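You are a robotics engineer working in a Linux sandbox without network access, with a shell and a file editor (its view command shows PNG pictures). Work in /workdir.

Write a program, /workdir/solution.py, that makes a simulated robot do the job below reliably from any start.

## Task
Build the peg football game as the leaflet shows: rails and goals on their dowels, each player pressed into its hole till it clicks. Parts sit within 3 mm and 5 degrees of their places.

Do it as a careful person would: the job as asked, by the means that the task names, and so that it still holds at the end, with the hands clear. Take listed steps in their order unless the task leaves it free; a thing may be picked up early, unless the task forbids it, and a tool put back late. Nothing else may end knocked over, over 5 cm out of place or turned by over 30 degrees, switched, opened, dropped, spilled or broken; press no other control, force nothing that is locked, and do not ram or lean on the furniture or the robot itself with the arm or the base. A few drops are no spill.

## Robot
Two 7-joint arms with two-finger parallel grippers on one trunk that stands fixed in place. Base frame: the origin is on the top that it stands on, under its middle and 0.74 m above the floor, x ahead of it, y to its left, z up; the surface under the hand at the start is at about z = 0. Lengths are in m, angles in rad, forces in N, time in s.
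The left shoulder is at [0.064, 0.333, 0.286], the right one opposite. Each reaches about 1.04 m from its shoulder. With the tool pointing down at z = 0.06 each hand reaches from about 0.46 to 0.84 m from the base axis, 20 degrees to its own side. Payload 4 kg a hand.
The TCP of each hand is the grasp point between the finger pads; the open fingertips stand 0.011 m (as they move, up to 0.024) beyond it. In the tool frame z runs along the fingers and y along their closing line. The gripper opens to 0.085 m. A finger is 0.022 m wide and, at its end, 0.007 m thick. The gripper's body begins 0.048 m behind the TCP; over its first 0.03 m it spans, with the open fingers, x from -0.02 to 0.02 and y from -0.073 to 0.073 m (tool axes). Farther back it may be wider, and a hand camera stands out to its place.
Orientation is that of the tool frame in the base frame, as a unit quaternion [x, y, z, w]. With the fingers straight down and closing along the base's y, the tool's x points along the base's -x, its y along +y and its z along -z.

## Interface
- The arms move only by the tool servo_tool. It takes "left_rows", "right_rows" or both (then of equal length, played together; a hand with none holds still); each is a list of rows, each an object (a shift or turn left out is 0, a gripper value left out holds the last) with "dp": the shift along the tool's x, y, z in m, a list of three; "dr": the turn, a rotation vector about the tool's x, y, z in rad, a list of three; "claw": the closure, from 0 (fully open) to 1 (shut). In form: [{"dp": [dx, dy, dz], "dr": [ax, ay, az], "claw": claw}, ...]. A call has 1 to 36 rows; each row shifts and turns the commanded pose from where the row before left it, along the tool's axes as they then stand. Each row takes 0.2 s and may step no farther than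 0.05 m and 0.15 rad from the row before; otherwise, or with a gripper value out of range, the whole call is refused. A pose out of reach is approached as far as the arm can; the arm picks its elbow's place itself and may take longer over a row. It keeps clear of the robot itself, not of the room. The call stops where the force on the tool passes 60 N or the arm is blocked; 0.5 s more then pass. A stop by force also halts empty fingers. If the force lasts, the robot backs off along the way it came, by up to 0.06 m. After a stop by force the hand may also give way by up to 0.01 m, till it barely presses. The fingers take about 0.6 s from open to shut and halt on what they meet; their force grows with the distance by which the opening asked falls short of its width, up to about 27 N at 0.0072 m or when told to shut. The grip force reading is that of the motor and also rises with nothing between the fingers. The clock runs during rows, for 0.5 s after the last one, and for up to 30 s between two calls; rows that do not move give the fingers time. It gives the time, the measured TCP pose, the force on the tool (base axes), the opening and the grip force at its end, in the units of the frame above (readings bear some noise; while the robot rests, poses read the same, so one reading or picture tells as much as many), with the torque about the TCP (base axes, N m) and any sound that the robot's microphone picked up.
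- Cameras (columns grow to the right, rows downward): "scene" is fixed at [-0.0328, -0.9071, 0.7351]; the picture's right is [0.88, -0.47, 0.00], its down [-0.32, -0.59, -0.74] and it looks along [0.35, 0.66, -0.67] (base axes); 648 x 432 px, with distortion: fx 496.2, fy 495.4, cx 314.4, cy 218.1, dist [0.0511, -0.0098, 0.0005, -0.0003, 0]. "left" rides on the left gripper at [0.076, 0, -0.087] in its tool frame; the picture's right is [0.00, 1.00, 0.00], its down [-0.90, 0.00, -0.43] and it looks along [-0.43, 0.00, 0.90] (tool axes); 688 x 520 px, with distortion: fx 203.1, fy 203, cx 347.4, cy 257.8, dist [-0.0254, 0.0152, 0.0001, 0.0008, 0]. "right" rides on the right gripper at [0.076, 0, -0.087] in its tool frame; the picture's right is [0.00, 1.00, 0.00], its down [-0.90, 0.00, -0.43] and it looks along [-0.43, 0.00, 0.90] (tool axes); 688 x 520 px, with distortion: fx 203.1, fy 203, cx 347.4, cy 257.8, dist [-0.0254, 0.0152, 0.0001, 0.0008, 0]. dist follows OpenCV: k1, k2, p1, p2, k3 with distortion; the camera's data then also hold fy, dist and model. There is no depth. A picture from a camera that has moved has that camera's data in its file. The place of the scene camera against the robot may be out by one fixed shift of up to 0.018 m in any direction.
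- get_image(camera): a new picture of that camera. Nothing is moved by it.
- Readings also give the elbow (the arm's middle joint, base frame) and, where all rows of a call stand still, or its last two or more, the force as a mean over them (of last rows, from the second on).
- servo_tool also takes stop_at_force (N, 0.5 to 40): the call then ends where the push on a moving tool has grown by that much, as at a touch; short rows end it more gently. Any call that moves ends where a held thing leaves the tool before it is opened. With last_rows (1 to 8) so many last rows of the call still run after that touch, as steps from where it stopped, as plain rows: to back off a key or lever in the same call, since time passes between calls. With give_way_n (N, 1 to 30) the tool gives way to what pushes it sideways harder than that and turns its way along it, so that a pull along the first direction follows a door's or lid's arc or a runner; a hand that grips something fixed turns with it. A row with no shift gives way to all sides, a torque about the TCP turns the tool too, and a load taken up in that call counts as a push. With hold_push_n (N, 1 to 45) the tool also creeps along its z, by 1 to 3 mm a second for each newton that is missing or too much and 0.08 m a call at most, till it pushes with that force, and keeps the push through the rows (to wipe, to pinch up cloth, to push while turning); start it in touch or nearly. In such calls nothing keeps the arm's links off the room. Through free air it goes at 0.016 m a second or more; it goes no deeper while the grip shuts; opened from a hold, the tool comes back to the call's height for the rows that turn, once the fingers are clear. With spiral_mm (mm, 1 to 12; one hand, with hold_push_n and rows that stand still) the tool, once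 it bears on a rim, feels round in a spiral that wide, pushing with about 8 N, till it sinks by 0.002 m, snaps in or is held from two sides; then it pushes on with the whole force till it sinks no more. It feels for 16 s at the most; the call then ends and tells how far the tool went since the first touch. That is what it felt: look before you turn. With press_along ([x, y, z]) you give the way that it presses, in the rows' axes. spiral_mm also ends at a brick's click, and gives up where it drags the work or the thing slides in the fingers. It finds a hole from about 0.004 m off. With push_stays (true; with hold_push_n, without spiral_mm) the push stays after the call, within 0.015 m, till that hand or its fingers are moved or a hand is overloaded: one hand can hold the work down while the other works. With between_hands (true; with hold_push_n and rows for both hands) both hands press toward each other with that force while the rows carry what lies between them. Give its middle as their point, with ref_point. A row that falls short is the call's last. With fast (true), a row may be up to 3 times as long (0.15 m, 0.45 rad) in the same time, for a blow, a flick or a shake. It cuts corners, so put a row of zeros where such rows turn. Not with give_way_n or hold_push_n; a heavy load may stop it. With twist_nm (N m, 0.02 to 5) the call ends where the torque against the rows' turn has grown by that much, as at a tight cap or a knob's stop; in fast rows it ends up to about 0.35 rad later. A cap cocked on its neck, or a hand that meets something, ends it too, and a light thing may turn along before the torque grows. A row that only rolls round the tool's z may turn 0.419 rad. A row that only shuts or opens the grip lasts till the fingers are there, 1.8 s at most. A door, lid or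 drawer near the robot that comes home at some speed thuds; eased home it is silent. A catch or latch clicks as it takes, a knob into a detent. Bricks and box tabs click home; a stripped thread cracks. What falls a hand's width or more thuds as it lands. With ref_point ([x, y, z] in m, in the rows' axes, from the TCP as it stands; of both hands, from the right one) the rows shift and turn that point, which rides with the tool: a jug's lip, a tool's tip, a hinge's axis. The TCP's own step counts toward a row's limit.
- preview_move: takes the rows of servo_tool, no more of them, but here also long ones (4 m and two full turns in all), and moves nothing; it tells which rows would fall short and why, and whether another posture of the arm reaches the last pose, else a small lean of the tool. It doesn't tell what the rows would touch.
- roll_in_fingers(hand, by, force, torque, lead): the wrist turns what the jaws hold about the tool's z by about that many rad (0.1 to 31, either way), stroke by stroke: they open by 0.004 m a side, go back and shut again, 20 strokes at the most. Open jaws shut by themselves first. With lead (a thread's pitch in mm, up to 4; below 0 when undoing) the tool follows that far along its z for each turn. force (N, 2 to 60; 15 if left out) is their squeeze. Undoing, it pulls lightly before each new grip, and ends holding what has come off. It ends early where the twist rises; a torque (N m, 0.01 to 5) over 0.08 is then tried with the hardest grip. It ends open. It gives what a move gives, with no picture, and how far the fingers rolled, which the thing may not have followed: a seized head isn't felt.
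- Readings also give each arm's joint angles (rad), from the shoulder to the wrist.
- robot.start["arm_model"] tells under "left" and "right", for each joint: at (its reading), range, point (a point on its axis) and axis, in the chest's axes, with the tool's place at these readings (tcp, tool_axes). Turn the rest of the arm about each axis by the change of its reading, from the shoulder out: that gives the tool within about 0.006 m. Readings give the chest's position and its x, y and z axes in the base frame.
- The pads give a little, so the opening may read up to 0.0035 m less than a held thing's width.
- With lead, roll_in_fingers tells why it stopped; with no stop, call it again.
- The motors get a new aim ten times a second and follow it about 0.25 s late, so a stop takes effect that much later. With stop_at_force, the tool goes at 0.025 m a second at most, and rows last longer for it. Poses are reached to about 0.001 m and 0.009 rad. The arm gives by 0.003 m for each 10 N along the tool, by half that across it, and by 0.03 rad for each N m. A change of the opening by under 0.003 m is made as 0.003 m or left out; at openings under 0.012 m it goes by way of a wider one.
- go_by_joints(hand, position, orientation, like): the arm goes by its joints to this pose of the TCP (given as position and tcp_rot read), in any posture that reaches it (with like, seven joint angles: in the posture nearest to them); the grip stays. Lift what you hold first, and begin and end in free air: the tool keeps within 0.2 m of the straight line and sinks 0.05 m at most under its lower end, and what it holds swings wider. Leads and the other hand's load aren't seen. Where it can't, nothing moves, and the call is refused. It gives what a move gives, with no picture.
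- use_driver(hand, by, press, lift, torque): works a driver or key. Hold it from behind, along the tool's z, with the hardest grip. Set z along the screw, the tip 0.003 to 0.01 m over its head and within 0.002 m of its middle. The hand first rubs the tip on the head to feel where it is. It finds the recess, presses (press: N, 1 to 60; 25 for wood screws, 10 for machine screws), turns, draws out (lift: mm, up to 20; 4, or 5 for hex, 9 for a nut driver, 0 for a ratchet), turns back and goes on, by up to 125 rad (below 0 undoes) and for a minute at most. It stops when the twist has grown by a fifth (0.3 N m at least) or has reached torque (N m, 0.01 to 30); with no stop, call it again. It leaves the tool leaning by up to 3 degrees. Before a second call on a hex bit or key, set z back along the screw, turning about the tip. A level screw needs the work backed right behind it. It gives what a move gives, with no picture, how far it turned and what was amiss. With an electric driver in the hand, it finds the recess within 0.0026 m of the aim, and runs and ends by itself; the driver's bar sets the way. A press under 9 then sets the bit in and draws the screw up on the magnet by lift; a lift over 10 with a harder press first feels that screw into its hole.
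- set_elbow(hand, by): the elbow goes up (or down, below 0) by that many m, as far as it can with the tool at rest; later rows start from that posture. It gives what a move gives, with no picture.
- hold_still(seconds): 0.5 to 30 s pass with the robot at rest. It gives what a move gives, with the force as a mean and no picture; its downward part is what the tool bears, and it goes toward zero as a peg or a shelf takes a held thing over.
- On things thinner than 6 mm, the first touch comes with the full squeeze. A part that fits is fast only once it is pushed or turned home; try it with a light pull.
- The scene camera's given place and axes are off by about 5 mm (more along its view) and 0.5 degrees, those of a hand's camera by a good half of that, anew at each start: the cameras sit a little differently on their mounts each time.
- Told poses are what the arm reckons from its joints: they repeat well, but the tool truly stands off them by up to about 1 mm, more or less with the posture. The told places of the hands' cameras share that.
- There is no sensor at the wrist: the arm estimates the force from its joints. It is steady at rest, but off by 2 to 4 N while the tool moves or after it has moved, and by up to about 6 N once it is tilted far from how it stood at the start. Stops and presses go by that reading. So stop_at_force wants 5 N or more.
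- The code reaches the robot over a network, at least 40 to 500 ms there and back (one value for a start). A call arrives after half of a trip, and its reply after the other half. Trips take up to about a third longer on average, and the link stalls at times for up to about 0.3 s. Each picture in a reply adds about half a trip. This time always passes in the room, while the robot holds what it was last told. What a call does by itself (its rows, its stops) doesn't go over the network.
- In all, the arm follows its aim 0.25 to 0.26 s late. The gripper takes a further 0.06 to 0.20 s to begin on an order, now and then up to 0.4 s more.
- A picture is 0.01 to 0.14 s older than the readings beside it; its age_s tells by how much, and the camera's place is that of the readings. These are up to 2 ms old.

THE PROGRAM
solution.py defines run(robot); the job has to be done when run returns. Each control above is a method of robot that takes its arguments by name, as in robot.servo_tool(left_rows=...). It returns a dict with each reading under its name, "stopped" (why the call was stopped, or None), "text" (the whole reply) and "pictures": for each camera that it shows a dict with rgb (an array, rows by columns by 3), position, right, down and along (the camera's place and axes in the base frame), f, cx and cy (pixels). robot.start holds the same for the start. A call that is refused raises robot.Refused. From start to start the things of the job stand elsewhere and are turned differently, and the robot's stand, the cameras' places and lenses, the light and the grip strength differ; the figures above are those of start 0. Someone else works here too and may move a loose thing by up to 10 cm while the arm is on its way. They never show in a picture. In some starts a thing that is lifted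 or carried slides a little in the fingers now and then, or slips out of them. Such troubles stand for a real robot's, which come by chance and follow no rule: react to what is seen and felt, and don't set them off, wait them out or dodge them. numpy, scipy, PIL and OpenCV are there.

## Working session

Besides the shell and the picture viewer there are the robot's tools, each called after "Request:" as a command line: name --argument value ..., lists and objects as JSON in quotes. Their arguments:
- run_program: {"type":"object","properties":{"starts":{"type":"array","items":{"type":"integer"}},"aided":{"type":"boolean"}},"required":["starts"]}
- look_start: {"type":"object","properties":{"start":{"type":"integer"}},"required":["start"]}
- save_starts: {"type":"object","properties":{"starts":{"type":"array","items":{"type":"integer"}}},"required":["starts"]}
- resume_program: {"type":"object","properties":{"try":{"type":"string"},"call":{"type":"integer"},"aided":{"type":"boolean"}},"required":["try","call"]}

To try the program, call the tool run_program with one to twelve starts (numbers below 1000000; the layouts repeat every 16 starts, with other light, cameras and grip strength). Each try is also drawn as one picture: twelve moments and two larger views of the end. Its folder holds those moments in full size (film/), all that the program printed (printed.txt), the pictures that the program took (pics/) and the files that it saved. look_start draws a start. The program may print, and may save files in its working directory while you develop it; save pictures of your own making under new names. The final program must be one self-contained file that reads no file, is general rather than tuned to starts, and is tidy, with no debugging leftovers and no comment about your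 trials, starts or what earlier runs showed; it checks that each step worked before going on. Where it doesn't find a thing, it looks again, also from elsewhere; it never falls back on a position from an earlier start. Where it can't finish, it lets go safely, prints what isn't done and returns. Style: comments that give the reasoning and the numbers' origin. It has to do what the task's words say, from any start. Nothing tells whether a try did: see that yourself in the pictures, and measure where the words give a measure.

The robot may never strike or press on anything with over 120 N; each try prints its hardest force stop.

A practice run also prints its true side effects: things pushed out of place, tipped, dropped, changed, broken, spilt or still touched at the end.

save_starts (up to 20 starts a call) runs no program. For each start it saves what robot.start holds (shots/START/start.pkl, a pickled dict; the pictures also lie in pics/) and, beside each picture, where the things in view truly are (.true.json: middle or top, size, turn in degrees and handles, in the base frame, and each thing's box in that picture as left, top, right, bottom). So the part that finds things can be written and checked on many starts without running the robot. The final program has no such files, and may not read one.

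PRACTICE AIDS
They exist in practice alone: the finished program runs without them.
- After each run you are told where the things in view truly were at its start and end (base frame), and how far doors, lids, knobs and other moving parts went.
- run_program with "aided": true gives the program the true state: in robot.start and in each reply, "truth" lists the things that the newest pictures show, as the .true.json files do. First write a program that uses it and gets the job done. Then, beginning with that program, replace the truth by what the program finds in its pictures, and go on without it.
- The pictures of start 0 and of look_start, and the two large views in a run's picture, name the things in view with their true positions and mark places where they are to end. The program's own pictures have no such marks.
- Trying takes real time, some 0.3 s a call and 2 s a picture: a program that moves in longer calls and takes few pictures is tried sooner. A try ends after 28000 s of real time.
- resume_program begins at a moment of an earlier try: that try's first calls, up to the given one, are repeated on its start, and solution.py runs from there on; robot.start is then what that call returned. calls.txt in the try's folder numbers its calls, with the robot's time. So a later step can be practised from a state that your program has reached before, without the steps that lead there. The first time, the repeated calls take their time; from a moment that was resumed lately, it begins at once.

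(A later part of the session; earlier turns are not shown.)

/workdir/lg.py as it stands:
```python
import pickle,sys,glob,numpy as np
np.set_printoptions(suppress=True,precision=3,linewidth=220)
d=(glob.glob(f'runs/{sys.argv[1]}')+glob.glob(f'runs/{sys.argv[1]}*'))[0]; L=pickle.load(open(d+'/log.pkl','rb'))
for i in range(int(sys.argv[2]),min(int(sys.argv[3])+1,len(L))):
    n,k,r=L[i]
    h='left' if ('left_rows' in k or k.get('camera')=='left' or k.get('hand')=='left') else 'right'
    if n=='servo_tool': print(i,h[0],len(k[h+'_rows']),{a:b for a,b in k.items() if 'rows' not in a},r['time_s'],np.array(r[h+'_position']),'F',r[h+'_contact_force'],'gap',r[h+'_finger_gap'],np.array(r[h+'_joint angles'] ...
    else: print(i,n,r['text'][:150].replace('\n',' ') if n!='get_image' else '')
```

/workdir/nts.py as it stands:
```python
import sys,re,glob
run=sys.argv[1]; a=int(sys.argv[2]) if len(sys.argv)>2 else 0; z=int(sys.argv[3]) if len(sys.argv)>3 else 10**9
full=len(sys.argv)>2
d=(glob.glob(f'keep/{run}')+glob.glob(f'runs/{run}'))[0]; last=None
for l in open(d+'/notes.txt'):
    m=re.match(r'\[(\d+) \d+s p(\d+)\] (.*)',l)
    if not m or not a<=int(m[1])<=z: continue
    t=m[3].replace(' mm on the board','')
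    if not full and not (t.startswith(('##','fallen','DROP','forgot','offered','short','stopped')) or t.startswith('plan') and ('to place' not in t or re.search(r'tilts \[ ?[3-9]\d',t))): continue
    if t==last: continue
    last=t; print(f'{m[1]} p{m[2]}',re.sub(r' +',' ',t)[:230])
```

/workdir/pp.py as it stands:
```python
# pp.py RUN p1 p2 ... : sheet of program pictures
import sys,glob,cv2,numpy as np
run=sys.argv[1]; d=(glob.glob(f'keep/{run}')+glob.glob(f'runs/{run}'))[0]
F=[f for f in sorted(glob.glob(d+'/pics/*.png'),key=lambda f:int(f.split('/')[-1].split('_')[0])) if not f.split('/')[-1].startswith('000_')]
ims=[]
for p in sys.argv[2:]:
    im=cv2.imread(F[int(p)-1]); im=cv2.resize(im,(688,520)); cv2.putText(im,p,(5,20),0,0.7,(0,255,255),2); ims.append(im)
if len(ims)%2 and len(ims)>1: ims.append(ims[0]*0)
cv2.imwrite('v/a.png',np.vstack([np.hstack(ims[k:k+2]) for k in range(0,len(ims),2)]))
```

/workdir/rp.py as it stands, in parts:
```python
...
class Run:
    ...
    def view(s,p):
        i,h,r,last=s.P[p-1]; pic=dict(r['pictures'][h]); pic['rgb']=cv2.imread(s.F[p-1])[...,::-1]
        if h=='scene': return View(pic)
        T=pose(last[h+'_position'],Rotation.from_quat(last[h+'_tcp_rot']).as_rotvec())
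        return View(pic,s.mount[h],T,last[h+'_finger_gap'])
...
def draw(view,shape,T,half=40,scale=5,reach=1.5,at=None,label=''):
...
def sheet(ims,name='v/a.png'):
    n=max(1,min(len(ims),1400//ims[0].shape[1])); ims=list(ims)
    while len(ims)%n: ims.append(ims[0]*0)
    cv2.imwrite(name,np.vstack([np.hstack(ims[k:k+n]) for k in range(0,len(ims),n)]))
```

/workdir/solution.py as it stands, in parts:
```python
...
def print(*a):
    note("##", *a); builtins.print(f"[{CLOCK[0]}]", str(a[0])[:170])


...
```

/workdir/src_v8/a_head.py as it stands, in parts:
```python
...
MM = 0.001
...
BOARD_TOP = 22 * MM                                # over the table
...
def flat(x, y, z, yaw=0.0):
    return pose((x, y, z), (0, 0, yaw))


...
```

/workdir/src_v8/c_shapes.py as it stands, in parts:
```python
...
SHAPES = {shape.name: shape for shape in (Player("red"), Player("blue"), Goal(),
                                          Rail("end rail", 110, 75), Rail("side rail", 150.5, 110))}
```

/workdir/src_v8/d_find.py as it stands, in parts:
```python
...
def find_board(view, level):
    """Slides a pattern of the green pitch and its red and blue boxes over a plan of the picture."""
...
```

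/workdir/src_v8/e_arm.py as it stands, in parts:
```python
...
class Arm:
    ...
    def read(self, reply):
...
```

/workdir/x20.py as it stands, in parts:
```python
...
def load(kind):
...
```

```bash
cd /workdir && python3 pp.py 025_start109 93 97 98 99 102 103 && python3 lg.py 025_start109 436 490 | cut -c1-200; ls runs/025_start109/film
```

```text
436 get_image 
437 r 1 {} 576.1 [ 0.346 -0.353  0.062] F [0.4, 0.8, -0.2] gap 0.0139 [ 0.065  0.44   0.197  2.358 -0.243  0.36   0.305]   
438 r 12 {'stop_at_force': 6} 579.0 [ 0.345 -0.353  0.048] F [-2.2, 0.2, -1.6] gap 0.0139 [ 0.038  0.482  0.164  2.37  -0.262  0.304  0.325]  stopped in row 11 (right hand): the force on the tool chan
439 r 1 {} 579.9 [ 0.345 -0.353  0.048] F [-2.1, 0.2, -1.7] gap 0.0139 [ 0.038  0.482  0.164  2.37  -0.262  0.304  0.325]   
440 r 1 {} 581.0 [ 0.345 -0.353  0.048] F [-2.6, 2.3, -1.4] gap 0.0281 [ 0.038  0.482  0.164  2.37  -0.264  0.304  0.325]   
441 preview_move every row is in reach
442 r 2 {} 582.3 [ 0.345 -0.353  0.11 ] F [0.1, 2.9, 0.8] gap 0.0281 [ 0.136  0.297  0.274  2.309 -0.157  0.55   0.227]   
443 r 5 {} 584.1 [ 0.208 -0.348  0.082] F [-2.5, 2.4, -1.8] gap 0.0 [ 0.141  0.424  0.269  2.429 -0.093  0.684  0.209]   
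444 r 12 {'stop_at_force': 15} 587.3 [ 0.208 -0.348  0.067] F [-1.9, 2.3, 1.4] gap 0.0 [ 0.124  0.48   0.251  2.445 -0.113  0.614  0.229]  stopped in row 12 (right hand): the force on the tool changed
445 r 1 {} 588.1 [ 0.206 -0.349  0.087] F [-1.5, 1.6, -2.2] gap 0.0 [ 0.136  0.405  0.271  2.431 -0.086  0.7    0.209]   
446 preview_move every row is in reach
447 r 1 {} 589.3 [ 0.207 -0.349  0.11 ] F [-1.6, 1.9, -1.0] gap 0.0 [ 0.154  0.328  0.284  2.407 -0.056  0.798  0.18 ]   
448 r 5 {} 591.0 [ 0.358 -0.354  0.081] F [-1.5, 1.9, 0.2] gap 0.0 [ 0.073  0.4    0.206  2.3   -0.188  0.457  0.279]   
449 r 12 {'stop_at_force': 15} 594.0 [ 0.358 -0.353  0.065] F [-0.7, 1.6, 0.6] gap 0.0 [ 0.054  0.445  0.18   2.316 -0.211  0.396  0.298]  stopped in row 12 (right hand): the force on the tool changed
450 r 1 {} 594.9 [ 0.359 -0.354  0.085] F [-0.4, 2.3, -2.6] gap 0.0 [ 0.087  0.387  0.213  2.295 -0.171  0.473  0.267]   
451 preview_move every row is in reach
452 preview_move every row is in reach
453 r 14 {} 600.9 [0.258 0.134 0.124] F [-0.7, 1.5, -2.0] gap 0.0281 [ 1.239  0.646  0.122  1.569 -0.093  0.935 -1.084]   
454 get_image 
455 r 3 {} 603.4 [0.334 0.135 0.059] F [-2.4, 1.3, -0.8] gap 0.0281 [ 0.918  0.909  0.003  1.295 -0.236  1.114 -0.791]   
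456 get_image 
457 r 1 {} 604.7 [0.335 0.134 0.06 ] F [-2.0, 2.1, -1.7] gap 0.0281 [ 0.923  0.906  0.009  1.3   -0.234  1.11  -0.801]   
458 r 6 {'stop_at_force': 8} 606.6 [0.332 0.134 0.034] F [-1.8, 2.6, -1.7] gap 0.0281 [ 0.925  0.944  0.003  1.316 -0.236  1.056 -0.787]   
459 get_image 
460 r 1 {} 607.8 [0.335 0.135 0.034] F [-3.3, 0.5, 0.1] gap 0.0281 [ 0.915  0.949  0.     1.304 -0.237  1.066 -0.778]   
461 r 1 {} 609.1 [0.335 0.135 0.035] F [-2.1, 2.3, -0.7] gap 0.0139 [ 0.915  0.948  0.002  1.306 -0.241  1.065 -0.785]   
462 r 4 {} 611.4 [0.336 0.135 0.05 ] F [0.5, 2.4, -2.3] gap 0.0139 [ 0.915  0.923  0.002  1.299 -0.237  1.096 -0.791]   
463 r 3 {} 612.6 [0.337 0.135 0.124] F [-4.2, 1.9, -1.6] gap 0.0139 [ 0.916  0.826  0.007  1.239 -0.225  1.25  -0.827]   
464 get_image 
465 r 12 {} 616.1 [ 0.185 -0.186  0.124] F [-0.2, 0.5, -1.0] gap 0.0139 [ 0.801  0.26  -0.298  2.363  0.269  0.791  0.225]   
466 get_image 
467 r 10 {'stop_at_force': 8} 619.8 [ 0.185 -0.186  0.077] F [-0.6, 1.3, -1.1] gap 0.0139 [ 0.862  0.412 -0.241  2.424  0.38   0.595  0.098]   
468 get_image 
469 r 1 {} 621.0 [ 0.186 -0.185  0.076] F [0.0, 0.4, 0.4] gap 0.0139 [ 0.862  0.414 -0.241  2.421  0.38   0.597  0.098]   
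470 r 1 {} 621.9 [ 0.186 -0.185  0.075] F [0.6, 0.4, 0.7] gap 0.0139 [ 0.866  0.417 -0.237  2.423  0.384  0.592  0.094]   
471 r 1 {} 622.8 [ 0.186 -0.185  0.076] F [-0.3, 0.9, -1.1] gap 0.0139 [ 0.85   0.408 -0.244  2.429  0.379  0.581  0.11 ]   
472 r 1 {} 623.7 [ 0.186 -0.185  0.076] F [-0.3, 0.8, -1.2] gap 0.0139 [ 0.85   0.408 -0.244  2.429  0.379  0.581  0.11 ]   
473 r 1 {} 624.6 [ 0.185 -0.184  0.075] F [-1.1, -0.4, 0.6] gap 0.0139 [ 0.869  0.421 -0.237  2.423  0.386  0.588  0.087]   
474 r 19 {'stop_at_force': 6} 629.2 [ 0.184 -0.184  0.052] F [-2.1, 0.7, -0.9] gap 0.0139 [ 0.913  0.497 -0.187  2.447  0.449  0.489  0.024]  stopped in row 19 (right hand): the force on the tool chan
475 r 1 {} 630.1 [ 0.184 -0.184  0.051] F [-1.6, 0.5, -1.0] gap 0.0139 [ 0.913  0.497 -0.187  2.447  0.449  0.489  0.024]   
476 r 1 {} 631.2 [ 0.184 -0.184  0.051] F [-1.9, 0.6, -0.4] gap 0.0281 [ 0.913  0.497 -0.187  2.447  0.449  0.489  0.024]   
477 preview_move every row is in reach
478 r 2 {} 632.5 [ 0.185 -0.185  0.11 ] F [-0.2, 2.8, -0.3] gap 0.0281 [ 0.808  0.304 -0.3    2.384  0.304  0.731  0.178]   
479 r 4 {} 634.0 [ 0.189 -0.079  0.081] F [-1.6, 1.8, -0.8] gap 0.0 [ 0.833  0.4   -0.323  2.335  0.281  0.44   0.18 ]   
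480 r 12 {'stop_at_force': 15} 637.1 [ 0.189 -0.079  0.065] F [-1.1, -0.3, 1.1] gap 0.0 [ 0.867  0.445 -0.281  2.354  0.319  0.374  0.145]  stopped in row 12 (right hand): the force on the tool change
481 r 1 {} 638.0 [ 0.188 -0.08   0.085] F [-1.5, 3.0, -0.3] gap 0.0 [ 0.843  0.384 -0.323  2.337  0.286  0.454  0.171]   
482 preview_move every row is in reach
483 r 1 {} 639.1 [ 0.188 -0.079  0.11 ] F [-0.1, 1.3, -1.2] gap 0.0 [ 0.794  0.318 -0.375  2.304  0.23   0.552  0.227]   
484 r 8 {} 641.5 [ 0.183 -0.298  0.083] F [-2.0, 1.2, -1.3] gap 0.0 [ 0.489  0.49  -0.068  2.416  0.213  0.756  0.038]   
485 r 12 {'stop_at_force': 15} 644.6 [ 0.184 -0.297  0.067] F [-3.3, 0.0, -0.3] gap 0.0 [ 0.496  0.546 -0.059  2.423  0.227  0.693  0.021]  stopped in row 12 (right hand): the force on the tool change
486 r 1 {} 645.5 [ 0.183 -0.299  0.087] F [-1.8, 1.0, -2.3] gap 0.0 [ 0.49   0.48  -0.07   2.412  0.211  0.775  0.037]   
487 preview_move every row is in reach
488 preview_move every row is in reach
489 r 15 {} 650.7 [0.253 0.182 0.122] F [-0.1, 1.5, -0.7] gap 0.0281 [ 1.215  0.737  0.014  1.391 -0.012  1.021 -1.197]   
490 get_image 
00_0s.png
01_49s.png
02_84s.png
03_137s.png
04_196s.png
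05_275s.png
06_379s.png
07_523s.png
08_680s.png
09_856s.png
10_1009s.png
11_1159s.png
```

View /workdir/v/a.png

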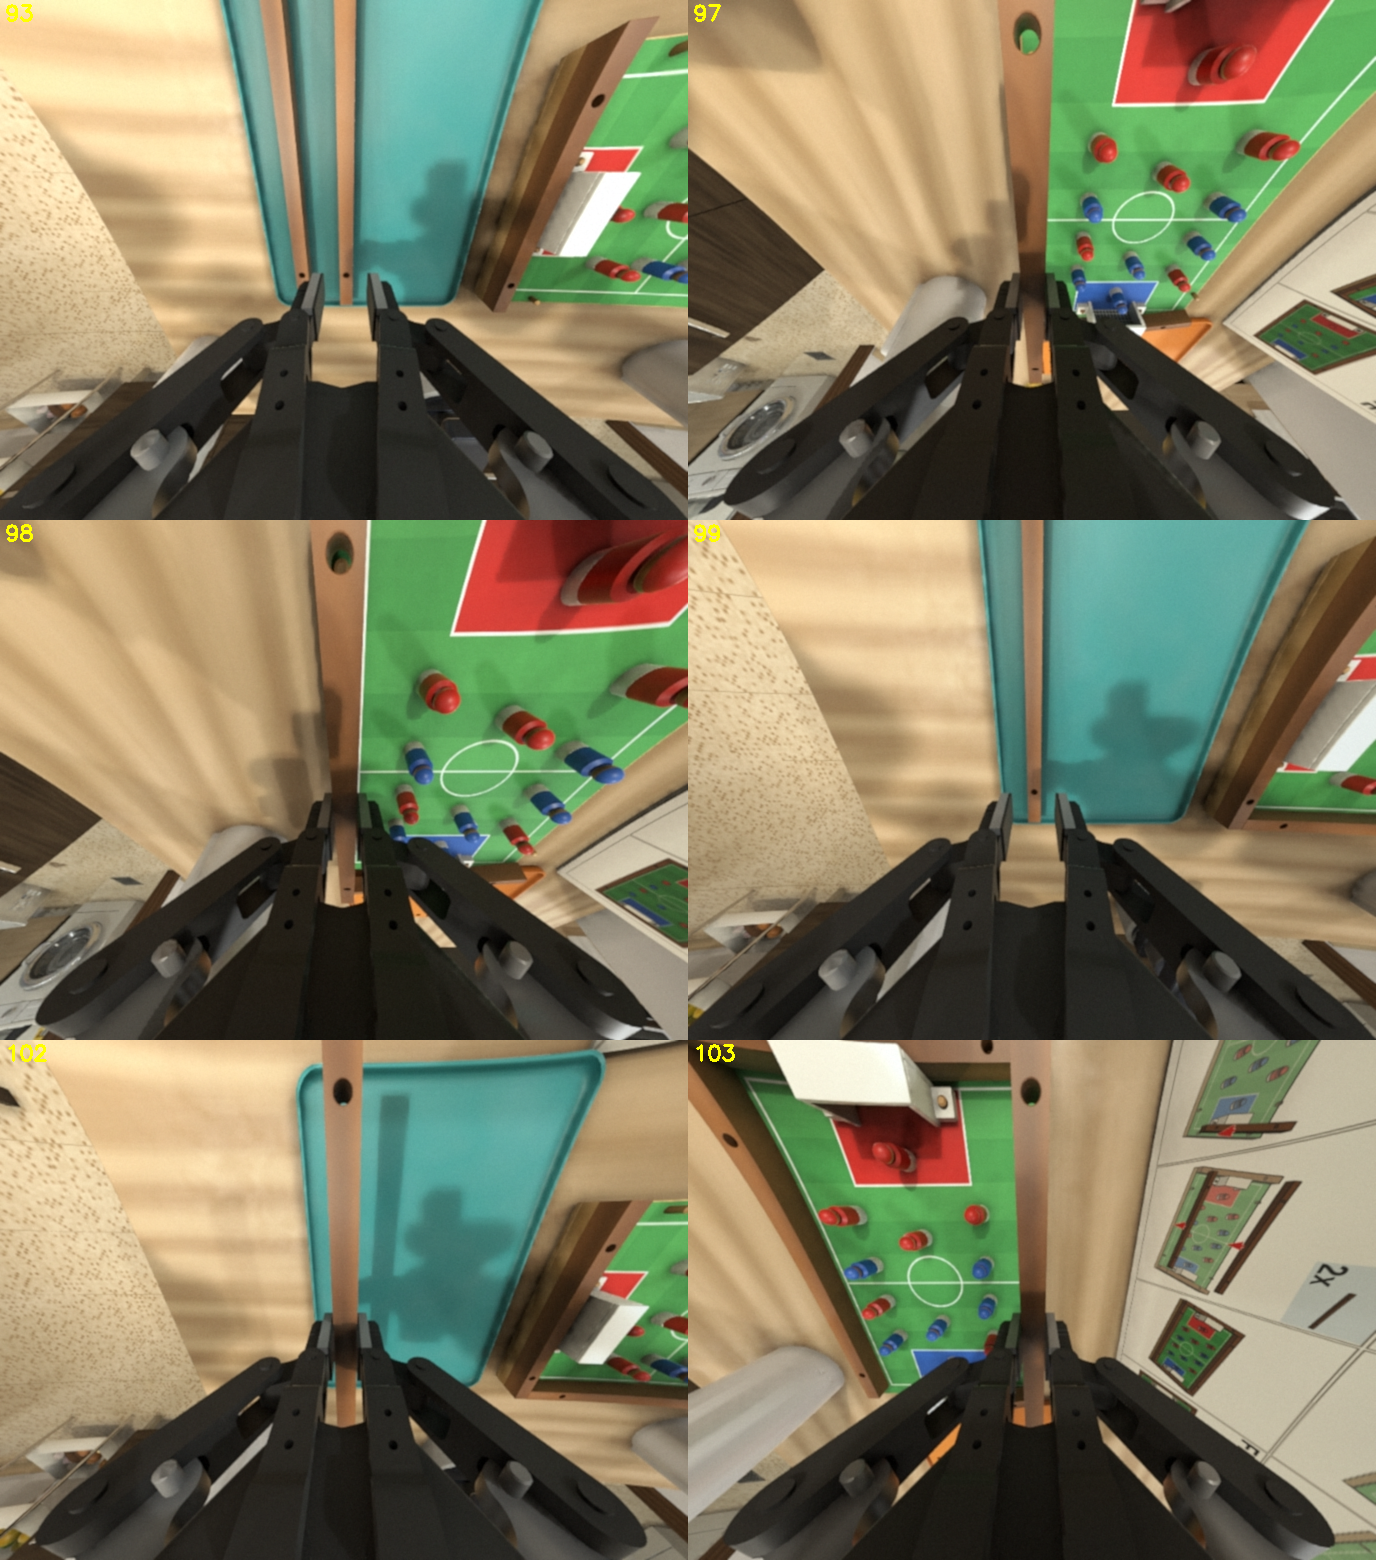

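```bash
cd /workdir && head -5 runs/025_start109/calls.txt; sed -n 436,442p runs/025_start109/calls.txt | cut -c1-120; cat > mkprobe.py <<'E'
import pickle,sys
run,a,b=sys.argv[1],int(sys.argv[2]),int(sys.argv[3])
L=pickle.load(open(f'keep/{run}/log.pkl','rb'))
calls=[(i,L[i][0],L[i][1]) for i in range(a+1,b+1) if L[i][0]=='servo_tool']
open('solution.py','w').write(f'''CALLS={calls!r}
def run(robot):
    last=None
    for i,n,k in CALLS:
        r=getattr(robot,n)(**k)
        t=robot.get_image(camera="scene").get("truth",[])
        if last is None: print(t[1])
        now=[(x["name"][:5],[round(v*1000,1) for v in x["middle"]],x.get("turn",x.get("turn_deg"))) for x in t if "rail" in x["name"] or "board" in x["name"]]
        if now!=last: print(i,r.get("heard"),[x for x in now if last is None or x not in last])
        last=now
''')
E
python3 mkprobe.py 025_start109 437 512
```

```text
1 12.6 s servo_tool
2 20.5 s servo_tool
3 22.0 s servo_tool
4 22.1 s get_image
5 25.4 s servo_tool
436 575.1 s get_image
437 576.1 s servo_tool
438 579.0 s servo_tool
439 579.9 s servo_tool
440 581.0 s servo_tool
441 581.2 s preview_move
442 582.3 s servo_tool
```

Request:
resume_program --try "025_start109" --call 437 --aided true

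```text
start 109: the program crashed; ended at 579 s after 2 calls; force stops 0; side effects: football end0 is still touched; picture: runs/026_start109/film.png
truly, at the start (base frame, m): football board middle [0.288, -0.194, 0.016], turned -92.0 degrees; long side rail middle [0.33, 0.182, 0.014], turned 0.0 degrees; short end rail middle [0.33, 0.085, 0.014], turned 0.0 degrees; goal middle [0.377, -0.502, 0.024], turned 1.0 degrees; long side rail middle [0.33, 0.134, 0.014], turned 0.0 degrees; short end rail middle [0.33, 0.033, 0.014], turned 0.0 degrees; goal middle [0.437, -0.5, 0.024], turned 1.0 degrees; red player middle [0.317, -0.581, 0.026], turned -89.0 degrees; red player middle [0.262, -0.583, 0.026], turned -89.0 degrees; red player middle [0.206, -0.532, 0.026], turned -89.0 degrees; red player middle [0.316, -0.529, 0.026], turned -89.0 degrees; red player middle [0.203, -0.428, 0.026], turned -89.0 degrees; red player middle [0.204, -0.48, 0.026], turned -89.0 degrees; blue player middle [0.258, -0.427, 0.026], turned -89.0 degrees; blue player middle [0.261, -0.531, 0.026], turned -89.0 degrees; blue player middle [0.314, -0.477, 0.026], turned -89.0 degrees
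truly, at the end (base frame, m): football board middle [0.288, -0.194, 0.016], turned -92.0 degrees; long side rail middle [0.33, 0.182, 0.014], turned 0.0 degrees; short end rail middle [0.283, -0.351, 0.031], turned -2.0 degrees; goal middle [0.292, -0.056, 0.041], turned 88.0 degrees; long side rail middle [0.33, 0.134, 0.014], turned 0.0 degrees; short end rail middle [0.292, -0.036, 0.031], turned -2.0 degrees; goal middle [0.284, -0.332, 0.041], turned -92.0 degrees; red player middle [0.291, -0.089, 0.033], turned 0.0 degrees; red player middle [0.345, -0.13, 0.033], turned -15.0 degrees; red player middle [0.235, -0.127, 0.033], turned 14.0 degrees; red player middle [0.289, -0.149, 0.034], turned 0.0 degrees; red player middle [0.341, -0.26, 0.033], turned -45.0 degrees; red player middle [0.232, -0.212, 0.034], turned -15.0 degrees; blue player middle [0.233, -0.172, 0.033], turned -15.0 degrees; blue player middle [0.286, -0.239, 0.034], turned -15.0 degrees; blue player middle [0.285, -0.299, 0.033], turned -45.0 degrees
{'name': 'long side rail', 'centre': [0.33, 0.182, 0.014], 'size': [0.301, 0.014, 0.02], 'yaw': 0.0, 'tilt': 0, 'foot_top_z': [0.004, 0.024]}
Traceback (most recent call last):
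  File "solution.py", line 8, in run
    now=[(x["name"][:5],[round(v*1000,1) for v in x["middle"]],x.get("turn",x.get("turn_deg"))) for x in t if "rail" in x["name"] or "board" in x["name"]]
                                                  ~^^^^^^^^^^
KeyError: 'middle'
```

```bash
cd /workdir && sed -i 's/x\["middle"\]\],x.get("turn",x.get("turn_deg")))/x["centre"]],x["yaw"],x["tilt"],x["foot_top_z"])/; s/        if last is None: print(t\[1\])//' mkprobe.py && python3 mkprobe.py 025_start109 437 512
```

```text
(no output)
```

Request:
resume_program --try "025_start109" --call 437 --aided true

```text
start 109: the program ran to its end; ended at 685 s after 110 calls; force stops 0; side effects: football side0 is still touched; picture: runs/027_start109/film.png
truly, at the start (base frame, m): football board middle [0.288, -0.194, 0.016], turned -92.0 degrees; long side rail middle [0.33, 0.182, 0.014], turned 0.0 degrees; short end rail middle [0.33, 0.085, 0.014], turned 0.0 degrees; goal middle [0.377, -0.502, 0.024], turned 1.0 degrees; long side rail middle [0.33, 0.134, 0.014], turned 0.0 degrees; short end rail middle [0.33, 0.033, 0.014], turned 0.0 degrees; goal middle [0.437, -0.5, 0.024], turned 1.0 degrees; red player middle [0.317, -0.581, 0.026], turned -89.0 degrees; red player middle [0.262, -0.583, 0.026], turned -89.0 degrees; red player middle [0.206, -0.532, 0.026], turned -89.0 degrees; red player middle [0.316, -0.529, 0.026], turned -89.0 degrees; red player middle [0.203, -0.428, 0.026], turned -89.0 degrees; red player middle [0.204, -0.48, 0.026], turned -89.0 degrees; blue player middle [0.258, -0.427, 0.026], turned -89.0 degrees; blue player middle [0.261, -0.531, 0.026], turned -89.0 degrees; blue player middle [0.314, -0.477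, 0.026], turned -89.0 degrees
truly, at the end (base frame, m): football board middle [0.288, -0.194, 0.016], turned -92.0 degrees; long side rail middle [0.39, -0.196, 0.046], turned 88.0 degrees; short end rail middle [0.284, -0.372, 0.029], turned 13.0 degrees; goal middle [0.292, -0.056, 0.041], turned 88.0 degrees; long side rail middle [0.331, 0.136, 0.014], turned -1.0 degrees; short end rail middle [0.292, -0.036, 0.031], turned -1.0 degrees; goal middle [0.284, -0.332, 0.041], turned -92.0 degrees; red player middle [0.291, -0.089, 0.033], turned 0.0 degrees; red player middle [0.345, -0.131, 0.033], turned -16.0 degrees; red player middle [0.235, -0.127, 0.033], turned 14.0 degrees; red player middle [0.289, -0.149, 0.034], turned 0.0 degrees; red player middle [0.341, -0.26, 0.033], turned -45.0 degrees; red player middle [0.232, -0.212, 0.034], turned -15.0 degrees; blue player middle [0.233, -0.172, 0.033], turned -15.0 degrees; blue player middle [0.286, -0.239, 0.034], turned -15.0 degrees; blue player middle [0.284, -0.299, 0.033], turned -45.0 degrees
438 None [('footb', [288.0, -194.0, 16.0], -92.0, 0, [0.0, 0.032]), ('long ', [330.0, 182.0, 14.0], 0.0, 0, [0.004, 0.024]), ('short', [283.0, -351.0, 31.0], -2.0, 0, [0.021, 0.041]), ('long ', [330.0, 134.0, 14.0], 0.0, 0, [0.004, 0.024]), ('short', [292.0, -36.0, 31.0], -2.0, 0, [0.021, 0.041])]
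444 None [('short', [283.0, -351.0, 31.0], -2.0, 3, [0.021, 0.042])]
445 None [('short', [285.0, -376.0, 29.0], 16.0, 7, [0.013, 0.044])]
449 None [('short', [285.0, -373.0, 31.0], 14.0, 1, [0.02, 0.041])]
450 None [('short', [285.0, -375.0, 29.0], 15.0, 7, [0.014, 0.044])]
461 None [('long ', [329.0, 134.0, 14.0], 0.0, 0, [0.004, 0.024])]
462 None [('long ', [329.0, 134.0, 30.0], 0.0, 0, [0.02, 0.04])]
463 None [('long ', [331.0, 136.0, 14.0], -1.0, 0, [0.004, 0.024])]
480 None [('short', [285.0, -375.0, 29.0], 15.0, 8, [0.013, 0.044])]
481 None [('short', [285.0, -374.0, 29.0], 15.0, 7, [0.014, 0.044])]
485 None [('short', [285.0, -374.0, 29.0], 14.0, 9, [0.013, 0.045])]
486 None [('short', [285.0, -373.0, 29.0], 14.0, 7, [0.014, 0.044])]
499 None [('long ', [330.0, 183.0, 31.0], 0.0, 0, [0.021, 0.041])]
500 None [('long ', [330.0, 182.0, 104.0], 0.0, 0, [0.094, 0.114])]
502 None [('long ', [389.0, -196.0, 107.0], 88.0, 1, [0.094, 0.119])]
504 None [('long ', [389.0, -198.0, 55.0], 88.0, 1, [0.043, 0.066])]
506 None [('long ', [390.0, -196.0, 55.0], 88.0, 0, [0.044, 0.066])]
507 None [('long ', [389.0, -197.0, 55.0], 88.0, 0, [0.044, 0.066])]
508 None [('long ', [390.0, -196.0, 54.0], 88.0, 0, [0.044, 0.064])]
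510 None [('long ', [390.0, -196.0, 54.0], 88.0, 1, [0.042, 0.065])]
511 None [('long ', [391.0, -197.0, 41.0], 88.0, 4, [0.021, 0.061]), ('short', [284.0, -370.0, 31.0], 12.0, 0, [0.021, 0.041])]
512 None [('long ', [390.0, -196.0, 46.0], 88.0, 3, [0.028, 0.065]), ('short', [284.0, -372.0, 29.0], 13.0, 7, [0.015, 0.044]), ('short', [292.0, -36.0, 31.0], -1.0, 0, [0.021, 0.041])]
```

```bash
cd /workdir && sed -n 1,222p src/g_scene.py; grep -h inspect keep/01[89]*/notes.txt keep/02*/notes.txt | awk '{ if (NF<10) print }' | cut -c1-120 | head -70
```

```text
# ------------------------------------------------------------------------------------------------
# What is known of the things on the table
# ------------------------------------------------------------------------------------------------
def calibrate(views, boards):
    """The camera's place on its mount, from the pitch's lines in pictures of several poses; also the
    board's pose and the lines' miss in pixels. The mount's spread is that of the data sheet."""
    marks = []
    for view, board in zip(views, boards):
        points = apply(board, PITCH.points)
        good, uv, n = find_lines(view, points, PITCH.along @ board[:3, :3].T, 2 * MM)
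        good &= view.sees(points) & (np.abs(dot(view.project(points) - uv, n)) < 0.9)
        marks.append((view, PITCH.points[good], uv[good], n[good]))

    def board_at(x):
        return flat(boards[0][0, 3] + x[6], boards[0][1, 3] + x[7], BOARD_TOP + x[8], yaw_of(boards[0]) + x[9])

    def misses(x):
        mount = pose(x[:3], x[3:6])
        return np.concatenate([dot(view.project(apply(board_at(x), points), view.told @ mount) - uv, n)
                               for view, points, uv, n in marks] + [x[:3] / 0.003, x[3:6] / 0.005, [x[8] / 0.0002]])

    best = least_squares(misses, np.zeros(10), loss="soft_l1", f_scale=0.3, x_scale=1e-3)
    note("mount", best.x[:3] / MM, np.degrees(best.x[3:6]), best.x[8] / MM, np.percentile(np.abs(best.fun), [50, 90]))  #DEV
    return pose(best.x[:3], best.x[3:6]), board_at(best.x), np.percentile(np.abs(best.fun), 90)


class Part:
    """A loose part and its pose when last seen. A stray one is not where and as it was laid out."""

    def __init__(self, shape, T):
        self.shape, self.T = shape, T
        self.stray = False
        self.faced = shape.sort != "goal"       # whether it is known which way round it stands
        self.grip = self.held = None            # in the hand: the grip, and its pose in the tool's frame

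    @property
    def middle(self):
        return apply(self.T, self.shape.height / 2 * UP)

    @property
    def balls(self):
        return balls_of(self.shape, self.T)

    def shows(self, view, best):
        """Whether a fit in a picture is of this part. A rail that was pushed along itself still fits with
        its long edges, but not with its holes. Those of a fallen one may be out of sight, or lit from below."""
        return best.share > 0.6 and (self.shape.sort != "rail" or self.stray or has_holes(view, self.shape, best.T))

    def update(self, T, view):
        """Takes over a new measure, turned like the last one unless the picture shows a goal's net.
        Beyond 0.2 m a goal's posts are too few pixels wide to be sure."""
        turns = [0, np.pi] if self.shape.sort == "goal" else self.shape.turns
        self.T = max((T @ flat(0, 0, 0, turn) for turn in turns), key=lambda turned: turned[:3, 0] @ self.T[:3, 0])
        if self.shape.sort == "goal":
            turned, near = facing(view, self.T), norm(view.eye - T[:3, 3]) < 0.2
            if turned is not None and (near or not self.faced):
                self.T, self.faced = turned, near


class Place:
    """A place on the board, as a pose in the board's frame."""

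    def __init__(self, shape, x, y, turn):
        self.shape, self.seat = shape, flat(x * MM, y * MM, 0, turn)
        self.name = f"the {shape.name} at ({x:g}, {y:g}) mm on the board"
        self.filled = False                     # a part has been put there
        self.clicked = False
        self.done = False                       # it is known to sit home


class Scene:
    def __init__(self):
        self.board = None
        self.steps = [[Place(SHAPES[name], *spot) for spot in spots] for name, spots in STEPS]
        self.places = sum(self.steps, [])
        self.loose = []                         # the one seen longest ago first
        self.homes = []                         # shapes and poses of the parts as they were laid out
        self.trays = {}                         # measured only once a part has strayed
        self.tried = []                         # where parts were reached for, and with what grip

    def parts(self, shape):
        return [part for part in self.loose if part.shape is shape]

    def wanted(self, shape):
        return sum(place.shape is shape and not place.filled for place in self.places)

    def missing(self, shape):
        return self.wanted(shape) - len(self.parts(shape))

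    def tries(self, part, grip=None):
        """How often a part was reached for where it lies now; with a grip, how often with its kind."""
        return sum(norm(middle - part.middle) < 0.01 and (grip is None or kind == grip.kind) for middle, kind in self.tried)

    def add(self, shape, T, views):
        """Notes a part that was seen. With one too many, the oldest sighting is of a part that has moved."""
        known = [part for part in self.parts(shape) if norm(part.T[:3, 3] - T[:3, 3]) < shape.apart]
        part = known[0] if known else Part(shape, T)
        for view in views:
            part.update(T, view)
        self.loose = [other for other in self.loose if other is not part] + [part]
        if self.missing(shape) < 0:
            self.loose.remove(self.parts(shape)[0])
        if not known and sum(home is shape for home, _ in self.homes) < self.wanted(shape):
            self.homes.append((shape, part.T))
        note("found", shape.name, T[:3, 3] / MM, round(np.degrees(yaw_of(part.T))), round(np.degrees(tilt_of(part.T)))) if not known else None  #DEV

    def take_stock(self, views, shapes):
        """Notes the loose parts that stand upright beside the board."""
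        for shape in filter(self.wanted, shapes):
            for T in find_standing(views, shape):
                clear = all(spaces(balls_of(shape, T), part.balls).min() > -2 * MM for part in self.loose if part.stray)
                if clear and not over_block(self.board, BOARD_HALF + 0.01, T[:3, 3]):
                    self.add(shape, T, views)

    def things(self, sort):
        """Shapes and poses of the known parts of a sort, loose or seated."""
        return ([(part.shape, part.T) for part in self.loose if part.shape.sort == sort]
                + [(place.shape, self.board @ place.seat) for place in self.places if place.filled and place.shape.sort == sort])

    def forget_moved(self, views, shapes):
        """Forgets the parts that two near pictures do not show where they were."""
        for part in [part for part in self.loose if part.shape in shapes]:
            fits = [(view, fit([view], part.shape, part.T, resting(part.shape, part.T, MM, MM), (2.5, 1.5)))
                    for view in views if norm(view.eye[:2] - part.middle[:2]) < 0.2]
            shown = [part.shows(view, best) for view, best in fits if best.count > 30]
            if len(shown) > 1 and not any(shown):
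                note("forgot", part.shape.name, part.T[:3, 3] / MM, [round(best.share, 2) for _, best in fits])  #DEV
                self.loose.remove(part)

    def note_strays(self, views, shapes):
        """Notes the parts that lie in any way. The longest are looked for first, as a short rail would
        fit on them too. Returns the spots where something seems to lie that wants a closer look."""
        snapshot(self, views, shapes)  #DEV
        self.forget_moved(views, shapes)
        hints = []
        for shape in sorted(shapes, key=lambda shape: -shape.lever):
            for _ in range(self.missing(shape)):
                best = find_fallen([view.without(self.things(shape.sort)) for view in views], shape, self.balls())
                note("fallen?", shape.name, *([round(best.share, 2), best.count, best.T[:3, 3] / MM, round(np.degrees(yaw_of(best.T))), round(np.degrees(tilt_of(best.T)))] if best else []))  #DEV
                if best is None or best.share < shape.sure:
                    hints += [best.T[:3, 3]] if best else []
                    break
                part = Part(shape, shape.right_way_up(best.T))
                # Overviews tell a height to 2 mm; it cannot lie lower than on the ground, unless its peg is in a hole.
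                sunk = self.room().ground(part.balls[:, :3], -3 * MM) + part.balls[:, 3] - part.balls[:, 2]
                most = 0 if shape.sort == "player" and upright(part.T) else 3 * MM
                part.T, part.stray = shifted(part.T, np.clip(sunk.max(), 0, most) * UP), True
                for view in views:
                    part.update(part.T, view)
                self.loose.append(part)
        return hints

    def note_trays(self, views):
        for colour in TRAYS:
            # The rails are nearly orange.
            tray = find_tray([view.without(self.things("rail")) for view in views], colour)
            if tray:
                self.trays[colour] = tray

    def balls(self, *but):
        """The parts, and the bare dowels of the places, as obstacles; but not those that are named."""
        balls = [part.balls for part in self.loose if part not in but]
        for place in self.places:
            seat = self.board @ place.seat
            if place.filled and place not in but:
                balls.append(balls_of(place.shape, seat))
            elif place.shape.sort != "player" and place not in but:
                balls.append(np.column_stack([apply(seat, place.shape.joints + 7 * MM * UP), [3 * MM] * 2]))
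        return np.concatenate(balls)

    def rack(self):
        """The pose of the rack's top and its half sizes, from where the players stood; if all were seen."""
        spots = [T[:2, 3] / MM for shape, T in self.homes if shape.sort == "player"]
        if len(spots) < sum(place.shape.sort == "player" for place in self.places):
            return []
        middle, size, degrees = cv2.minAreaRect(np.float32(spots))
        return [(flat(*np.array(middle) * MM, RACK_TOP, np.radians(degrees)), np.array(size) * MM / 2 + RACK_RIM)]

    def room(self, *but):
        # The stand is behind the board and the trays; what was dropped later tells nothing of it.
        edge = apply(self.board, corners([(np.append(-BOARD_HALF, 0), np.append(BOARD_HALF, 0))]))[:, 0].max()
        farthest = max([edge + 0.01] + [balls_of(*home)[:, 0].max() for home in self.homes])
        trays = list(self.trays.values())
        balls = np.concatenate([self.balls(*but)] + [rim_balls(*tray) for tray in trays])
        return Room([(self.board, BOARD_HALF)] + self.rack() + trays, balls, farthest)

    def stops(self, part):
        """Free and level poses in which to set a part down for a while. A player stands on its peg or lies,
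        on the bare spots of the pitch; the others go on the emptied rack or where one was laid out."""
        shape, headings = part.shape, [flat(0, 0, 0, heading) for heading in np.radians(np.arange(0, 360, 30))]
        lying = pose((shape.height / 3, 0, shape.boxes[..., 0].max()), (0, -np.pi / 2, 0))
        if shape.sort == "player":
            stances = [pose(ENGAGE * UP)] + [heading @ lying for heading in headings]
            stops = [self.board @ flat(x * MM, side * y * MM, 0) @ T for T in stances
                     for x, y in ((-125, 70), (0, 86), (125, 70)) for side in (-1, 1)]
        else:
            stances = [np.eye(4)]
            if shape.sort == "goal":
                stances += [lying, lying @ flat(0, 0, 0, np.pi), pose(shape.height * UP) @ DOWN]
            stops = [top @ flat(shift, shift, 0) @ heading @ T for top, _ in self.rack()
                     for shift in (0, 0.025, -0.025) for heading in headings for T in stances]
            stops += [T for home, T in self.homes if home is shape]
            stops = [T for T in stops if not over_block(self.board, BOARD_HALF + 0.02, balls_of(shape, T)[:, :3]).any()]
        others = self.balls(part)
        return [T for T in stops if spaces(balls_of(shape, T), others).min() > 12 * MM
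                and not (upright(part.T) and norm(T[:2, 3] - part.T[:2, 3]) < 0.02)]


# ------------------------------------------------------------------------------------------------
# Ways for a part: to its place, or first to where it can be taken with another grip
# ------------------------------------------------------------------------------------------------
DETOUR = 4.0                                    # cost of one more grip
PUSH_LEANS = np.radians([0, 15, -15, 30, -30])


class Way:
    """The pose to which a held part goes next, and the cost from there to the end. It is either put
    in a `place`, or set down, or taken over by a `taker`: the other hand, its grip and its way."""

    def __init__(self, cost, T, place=None, taker=None):
[567 724s p115] inspect 0.23/147/0.4
[570 730s p116] inspect 0.31/134/0.8
[757 1032s p143] inspect 0.33/116/0.7 0.47/144/0.7
[760 1039s p144] inspect 0.35/78/0.4 0.44/127/0.7
[577 689s p113] inspect 0.33/116/1.4
[580 695s p114] inspect 0.44/84/0.6
```

```bash
cd /workdir && grep -c inspect keep/01[89]*/notes.txt keep/02*/notes.txt | grep -v ':[01]$'; grep -h inspect keep/01[5-9]*/notes.txt keep/02*/notes.txt | awk 'NF>20 {print $(NF-5),$(NF-4),$(NF-3),$(NF-2),$(NF-1),$NF}' | sed 's#/[0-9]*/#:#g'; f=$(grep -l "0.23/147/0.4" keep/*/notes.txt); echo $f; tail -22 $f | cut -c1-220
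```

```text
keep/018_start63/notes.txt:3
keep/025_start109/notes.txt:3
keep/025_start119/notes.txt:3
0.84:0.4 0.87:0.6 0.76:0.2 0.81:0.1 0.98:0.6 0.94:0.3
0.79:0.5 0.76:0.2 0.74:0.6 0.75:0.3 0.96:0.5 0.94:0.5
0.75:0.7 0.88:0.4 0.77:0.4 0.80:0.1 0.94:0.5 0.94:0.3
0.78:0.4 0.78:0.2 0.72:0.3 0.66:0.4 0.94:0.4 0.94:0.5
0.77:0.5 0.92:0.3 0.75:0.4 0.72:0.3 0.97:0.6 0.91:0.6
0.84:0.4 0.79:0.4 0.82:0.5 0.60:0.6 0.97:0.4 0.96:0.5
0.80:0.6 0.91:0.3 0.78:0.2 0.69:0.2 0.95:0.5 0.92:0.2
0.83:0.1 0.81:0.4 0.72:0.1 0.73:0.4 0.90:0.7 0.83:0.7
0.73:0.6 0.89:0.2 0.77:0.2 0.66:0.3 0.92:0.5 0.88:0.5
0.82:0.9 0.72:0.2 0.79:0.4 0.78:0.3 0.95:0.4 0.89:0.4
0.74:0.5 0.82:0.5 0.75:0.6 0.72:0.1 0.87:0.2 0.79:0.1
0.80:0.7 0.77:0.3 0.78:0.6 0.68:0.2 0.88:0.3 0.94:0.6
0.78:0.8 0.90:0.2 0.77:0.4 0.74:0.2 0.98:0.4 0.90:0.3
0.80:0.4 0.87:0.3 0.78:0.3 0.63:0.2 0.92:0.2 0.85:0.5
0.81:0.5 0.93:0.3 0.80:0.3 0.64:0.5 0.91:0.4 0.92:0.6
0.74:0.3 0.39:0.7 0.81:0.5 0.81:0.3 0.94:0.3 0.93:0.6
0.78:0.9 0.91:0.4 0.76:0.6 0.62:0.2 0.93:0.6 0.88:0.5
0.80:0.5 0.76:0.4 0.78:0.5 0.62:0.1 0.96:0.7 0.93:0.3
0.73:0.5 0.89:0.4 0.68:0.7 0.62:0.2 0.99:0.5 0.85:0.6
0.85:0.4 0.80:0.3 0.79:0.1 0.73:0.2 0.94:0.3 0.90:0.7
0.76:0.6 0.88:0.3 0.76:0.2 0.73:0.3 0.92:0.3 0.90:0.7
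0.78:0.7 0.73:0.3 0.76:0.2 0.80:0.6 0.93:0.7 0.88:0.2
0.79:0.3 0.86:0.6 0.85:0.1 0.78:0.2 0.93:0.3 0.91:0.4
0.76:0.6 0.76:0.2 0.80:0.5 0.67:0.3 0.87:0.2 0.95:0.2
0.85:0.5 0.70:0.7 0.66:0.3 0.72:0.2 0.92:0.4 0.96:0.7
0.75:0.6 0.89:0.3 0.75:0.3 0.60:0.3 0.92:0.5 0.92:0.2
0.77:0.6 0.91:0.5 0.73:0.2 0.66:0.5 0.93:0.1 0.87:0.3
0.77:0.4 0.94:0.2 0.79:0.6 0.66:0.4 0.92:0.3 0.94:0.3
0.77:0.3 0.88:0.4 0.72:0.3 0.67:0.4 0.97:0.6 0.79:0.4
0.76:0.8 0.87:0.4 0.78:0.4 0.29:1.0 0.93:0.6 0.49:0.6
0.77:0.6 0.89:0.2 0.78:0.2 0.65:0.3 0.89:0.4 0.91:0.4
0.76:0.5 0.85:0.2 0.76:0.6 0.72:0.1 0.94:0.3 0.87:0.9
0.86:0.4 0.73:0.5 0.74:0.6 0.70:0.6 0.93:0.3 0.95:0.2
0.81:0.7 0.89:0.3 0.76:0.2 0.53:0.3 0.88:0.4 0.89:0.9
0.74:0.5 0.86:0.3 0.76:0.8 0.60:0.2 0.91:0.5 0.94:0.4
0.75:0.6 0.89:0.3 0.74:0.4 0.66:0.1 0.94:0.4 0.88:0.4
0.79:0.5 0.90:0.3 0.78:0.7 0.69:0.2 0.96:0.2 0.91:0.5
0.80:0.5 0.79:0.3 0.83:0.7 0.67:0.1 0.98:0.3 0.97:0.4
0.84:0.4 0.92:0.2 0.77:0.3 0.64:0.4 0.96:0.5 0.90:0.4
0.88:0.2 0.75:0.4 0.41:1.3 0.76:0.5 0.92:0.4 0.95:0.4
keep/018_start63/notes.txt
[517 657s p106] pressing pose right [ 0. 22.] 1.5
[520 665s p106] pressed [-0.17  0.67 -0.22] [1.6 0.6 2.1] False
[522 666s p106] plan the side rail at (0, 103) mm on the board right 0.12 [321.37 179.52   4.76] grip ((0, 0, 13), 14, True) 0.028 tilts [0. 0.] headings [-0. 97.] to place
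[525 672s p107] confirm [-2.27  0.16 -0.  ] 0.96 101
[527 674s p108] confirm [ 1.  -0.1  0. ] 0.99 88
[530 677s p109] both [0.1  0.05 0.14] 0.95 0.93 70 [319.87 179.67   5.74] [ 0.05 -0.02 -0.  ]
[533 681s p109] gripped 13.899999999999999 [ 0.2 -1.7  1.1] [ 0.62  0.05 26.06]
[536 683s p110] in hand [-0.01 -0.02 -0.52] [ 0.   -0.08  0.  ] 0.9 48 13.899999999999999 
[538 687s p111] in hand [-0.04  0.   -1.29] [-0.    0.39 -0.02] 0.81 48 13.899999999999999 
[540 690s p112] in hand [-0.01 -0.1  -0.21] [-0.   -0.12  0.01] 0.73 48 13.899999999999999 
[544 695s p112] stage 1 [ 0.03 -0.36 15.39] [ 2.1 -0.6  3.7] False [-0.12, 0.28, 0.15]
[546 696s p113] in hand [-0.05  0.04 -1.11] [0.   0.7  0.07] 0.81 48 13.899999999999999 
[549 702s p113] stage 1 [0.23 0.23 0.8 ] [ 0.7 -3.   2. ] False [0.65, -0.15, 0.09]
[552 704s p113] pressing pose right [90.  0.] 0.05
[555 710s p113] pressed [-0.47  0.31  0.16] [ 1.5 -0.3  3.9] False
[557 711s p113] pressing pose right [75.  0.] 0.09
[560 717s p113] pressed [-1.66 -0.52  0.36] [ 2.3 -0.1  1.9] False
[564 720s p114] inspect 0.76/67/0.7 1.00/36/0.5 0.83/36/0.5 0.87/67/0.1 0.93/67/0.2 0.90/67/0.6 0.75/67/0.6 0.91/67/0.2 0.87/67/0.4 0.75/67/0.4 0.81/36/0.1 0.87/67/0.2 0.74/149/0.3 0.39/112/0.7 0.81/108/0.5 0.81/101/0.3 
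[567 724s p115] inspect 0.23/147/0.4
[570 730s p116] inspect 0.31/134/0.8
[571 730s p116] pressing pose right [75.  0.] 0.26
[574 738s p116] pressed [ 0.77 -0.02 -0.14] [ 3.1 -1.1  2.8] False
```

```bash
cd /workdir && ls keep/018_start63; python3 nts.py 018_start63 380 450 | cut -c1-200; cat > x25.py <<'E'
exec(open('rp.py').read())
R=Run('018_start63'); ims=[]
for p in (114,115,116):
    v=R.view(p); b=find_board(v,BOARD_TOP); ims.append(draw(v,SHAPES['goal'],b@flat(137.5*MM,0,0),56,4,label=str(p)))
sheet(ims)
E
python3 x25.py
```

```text
calls.txt
film
film.png
log.pkl
notes.txt
pics
printed.txt
snaps.pkl
solution.py
382 p81 pressed [ 0.27 0. -0.05] [ 0.7 -1. 1.5] False
384 p81 plan the goal at (137.5, 0) right 0.89 [ 436.56 -511.28 4.63] grip ((0, 0, 30), 64, True) 0.08 tilts [10. 10.] headings [-180. 97.] to place
387 p82 confirm [-0.24 0.87 0. ] 0.88 138
389 p83 confirm [ 0.55 -0.28 0. ] 0.75 131
392 p84 both [-0.09 0.08 -0.3 ] 0.91 0.97 114 [ 436.22 -510.59 5.38] [ 0.01 -0. -0. ]
394 p84 gripped 64.10000000000001 [ 1.9 -1. 0.3] [-5.2 0.03 33.02]
398 p85 in hand [ 3.46 -0.13 -5.59] [ 0.01 -7.55 -0.02] 0.74 61 64.10000000000001 
400 p86 in hand [ 1.23 -0.01 -0.1 ] [-0.03 -1.46 0.06] 0.78 60 64.10000000000001 
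403 p86 stage 1 [ 0.14 0.11 12.05] [1.3 0.8 1.2] False [-0.1, 0.16, -0.14]
405 p87 in hand [ 1.5 0.04 -1.93] [-0. -1.39 0.01] 0.85 60 64.10000000000001 
407 p87 stage 1 [-0.26 0.14 10. ] [1.3 1.6 1.2] False [-0.27, 0.18, -0.03]
408 p87 spiral stopped in row 3 (right hand): it sank and bears again, or is held from two sides; the commanded pose is now the measured one None
408 p87 after spiral [-1.06 2.94 -0.2 ]
411 p87 pressing pose right [75. 0.] 0.15
414 p87 pressed [0.73 0.81 0.12] [1.4 0.7 2.5] False
416 p87 plan the end rail at (-158, 0) right 1.16 [318.24 31.19 4.82] grip ((-62, 0, 13), 14, True) 0.028 tilts [8. 8.] headings [-0. 7.] to place
419 p88 confirm [ 1.68 -0.11 0. ] 1.0 65
421 p89 confirm [-0.14 -0.72 0. ] 1.0 75
424 p90 both [-0.07 0.43 0.28] 1.0 1.0 72 [319.84 30.89 5.23] [-0.11 -0.03 -0. ]
426 p90 gripped 13.899999999999999 [1.3 0.4 1.3] [62.73 -0.8 19.16]
429 p91 in hand [-0. -0.24 -0.59] [-0. -0.37 0.03] 0.96 56 13.899999999999999 
431 p92 in hand [0.02 0.23 0.14] [-0. -0.89 -0.1 ] 0.89 57 13.899999999999999 
433 p93 in hand [ 0. 0.09 -0.38] [ 0. -0.23 0.1 ] 0.96 56 13.899999999999999 
436 p93 stage 1 [0.28 0.01 0.05] [0.2 0.3 1.6] False [-0.24, -0.28, -0.08]
439 p93 pressing pose right [15. 0.] 0.04
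442 p93 pressed [-0.68 0.19 -0.64] [ 1.1 -0.7 2.6] False
444 p93 pressing pose right [15. 0.] 0.01
447 p93 pressed [ 0.09 0.79 -0.44] [ 2.7 -1. 2.3] False
449 p93 plan the end rail at (158, 0) right 1.15 [319.62 83.25 4.58] grip ((62, 0, 13), 14, True) 0.028 tilts [0. 0.] headings [-0. 7.] to place
```

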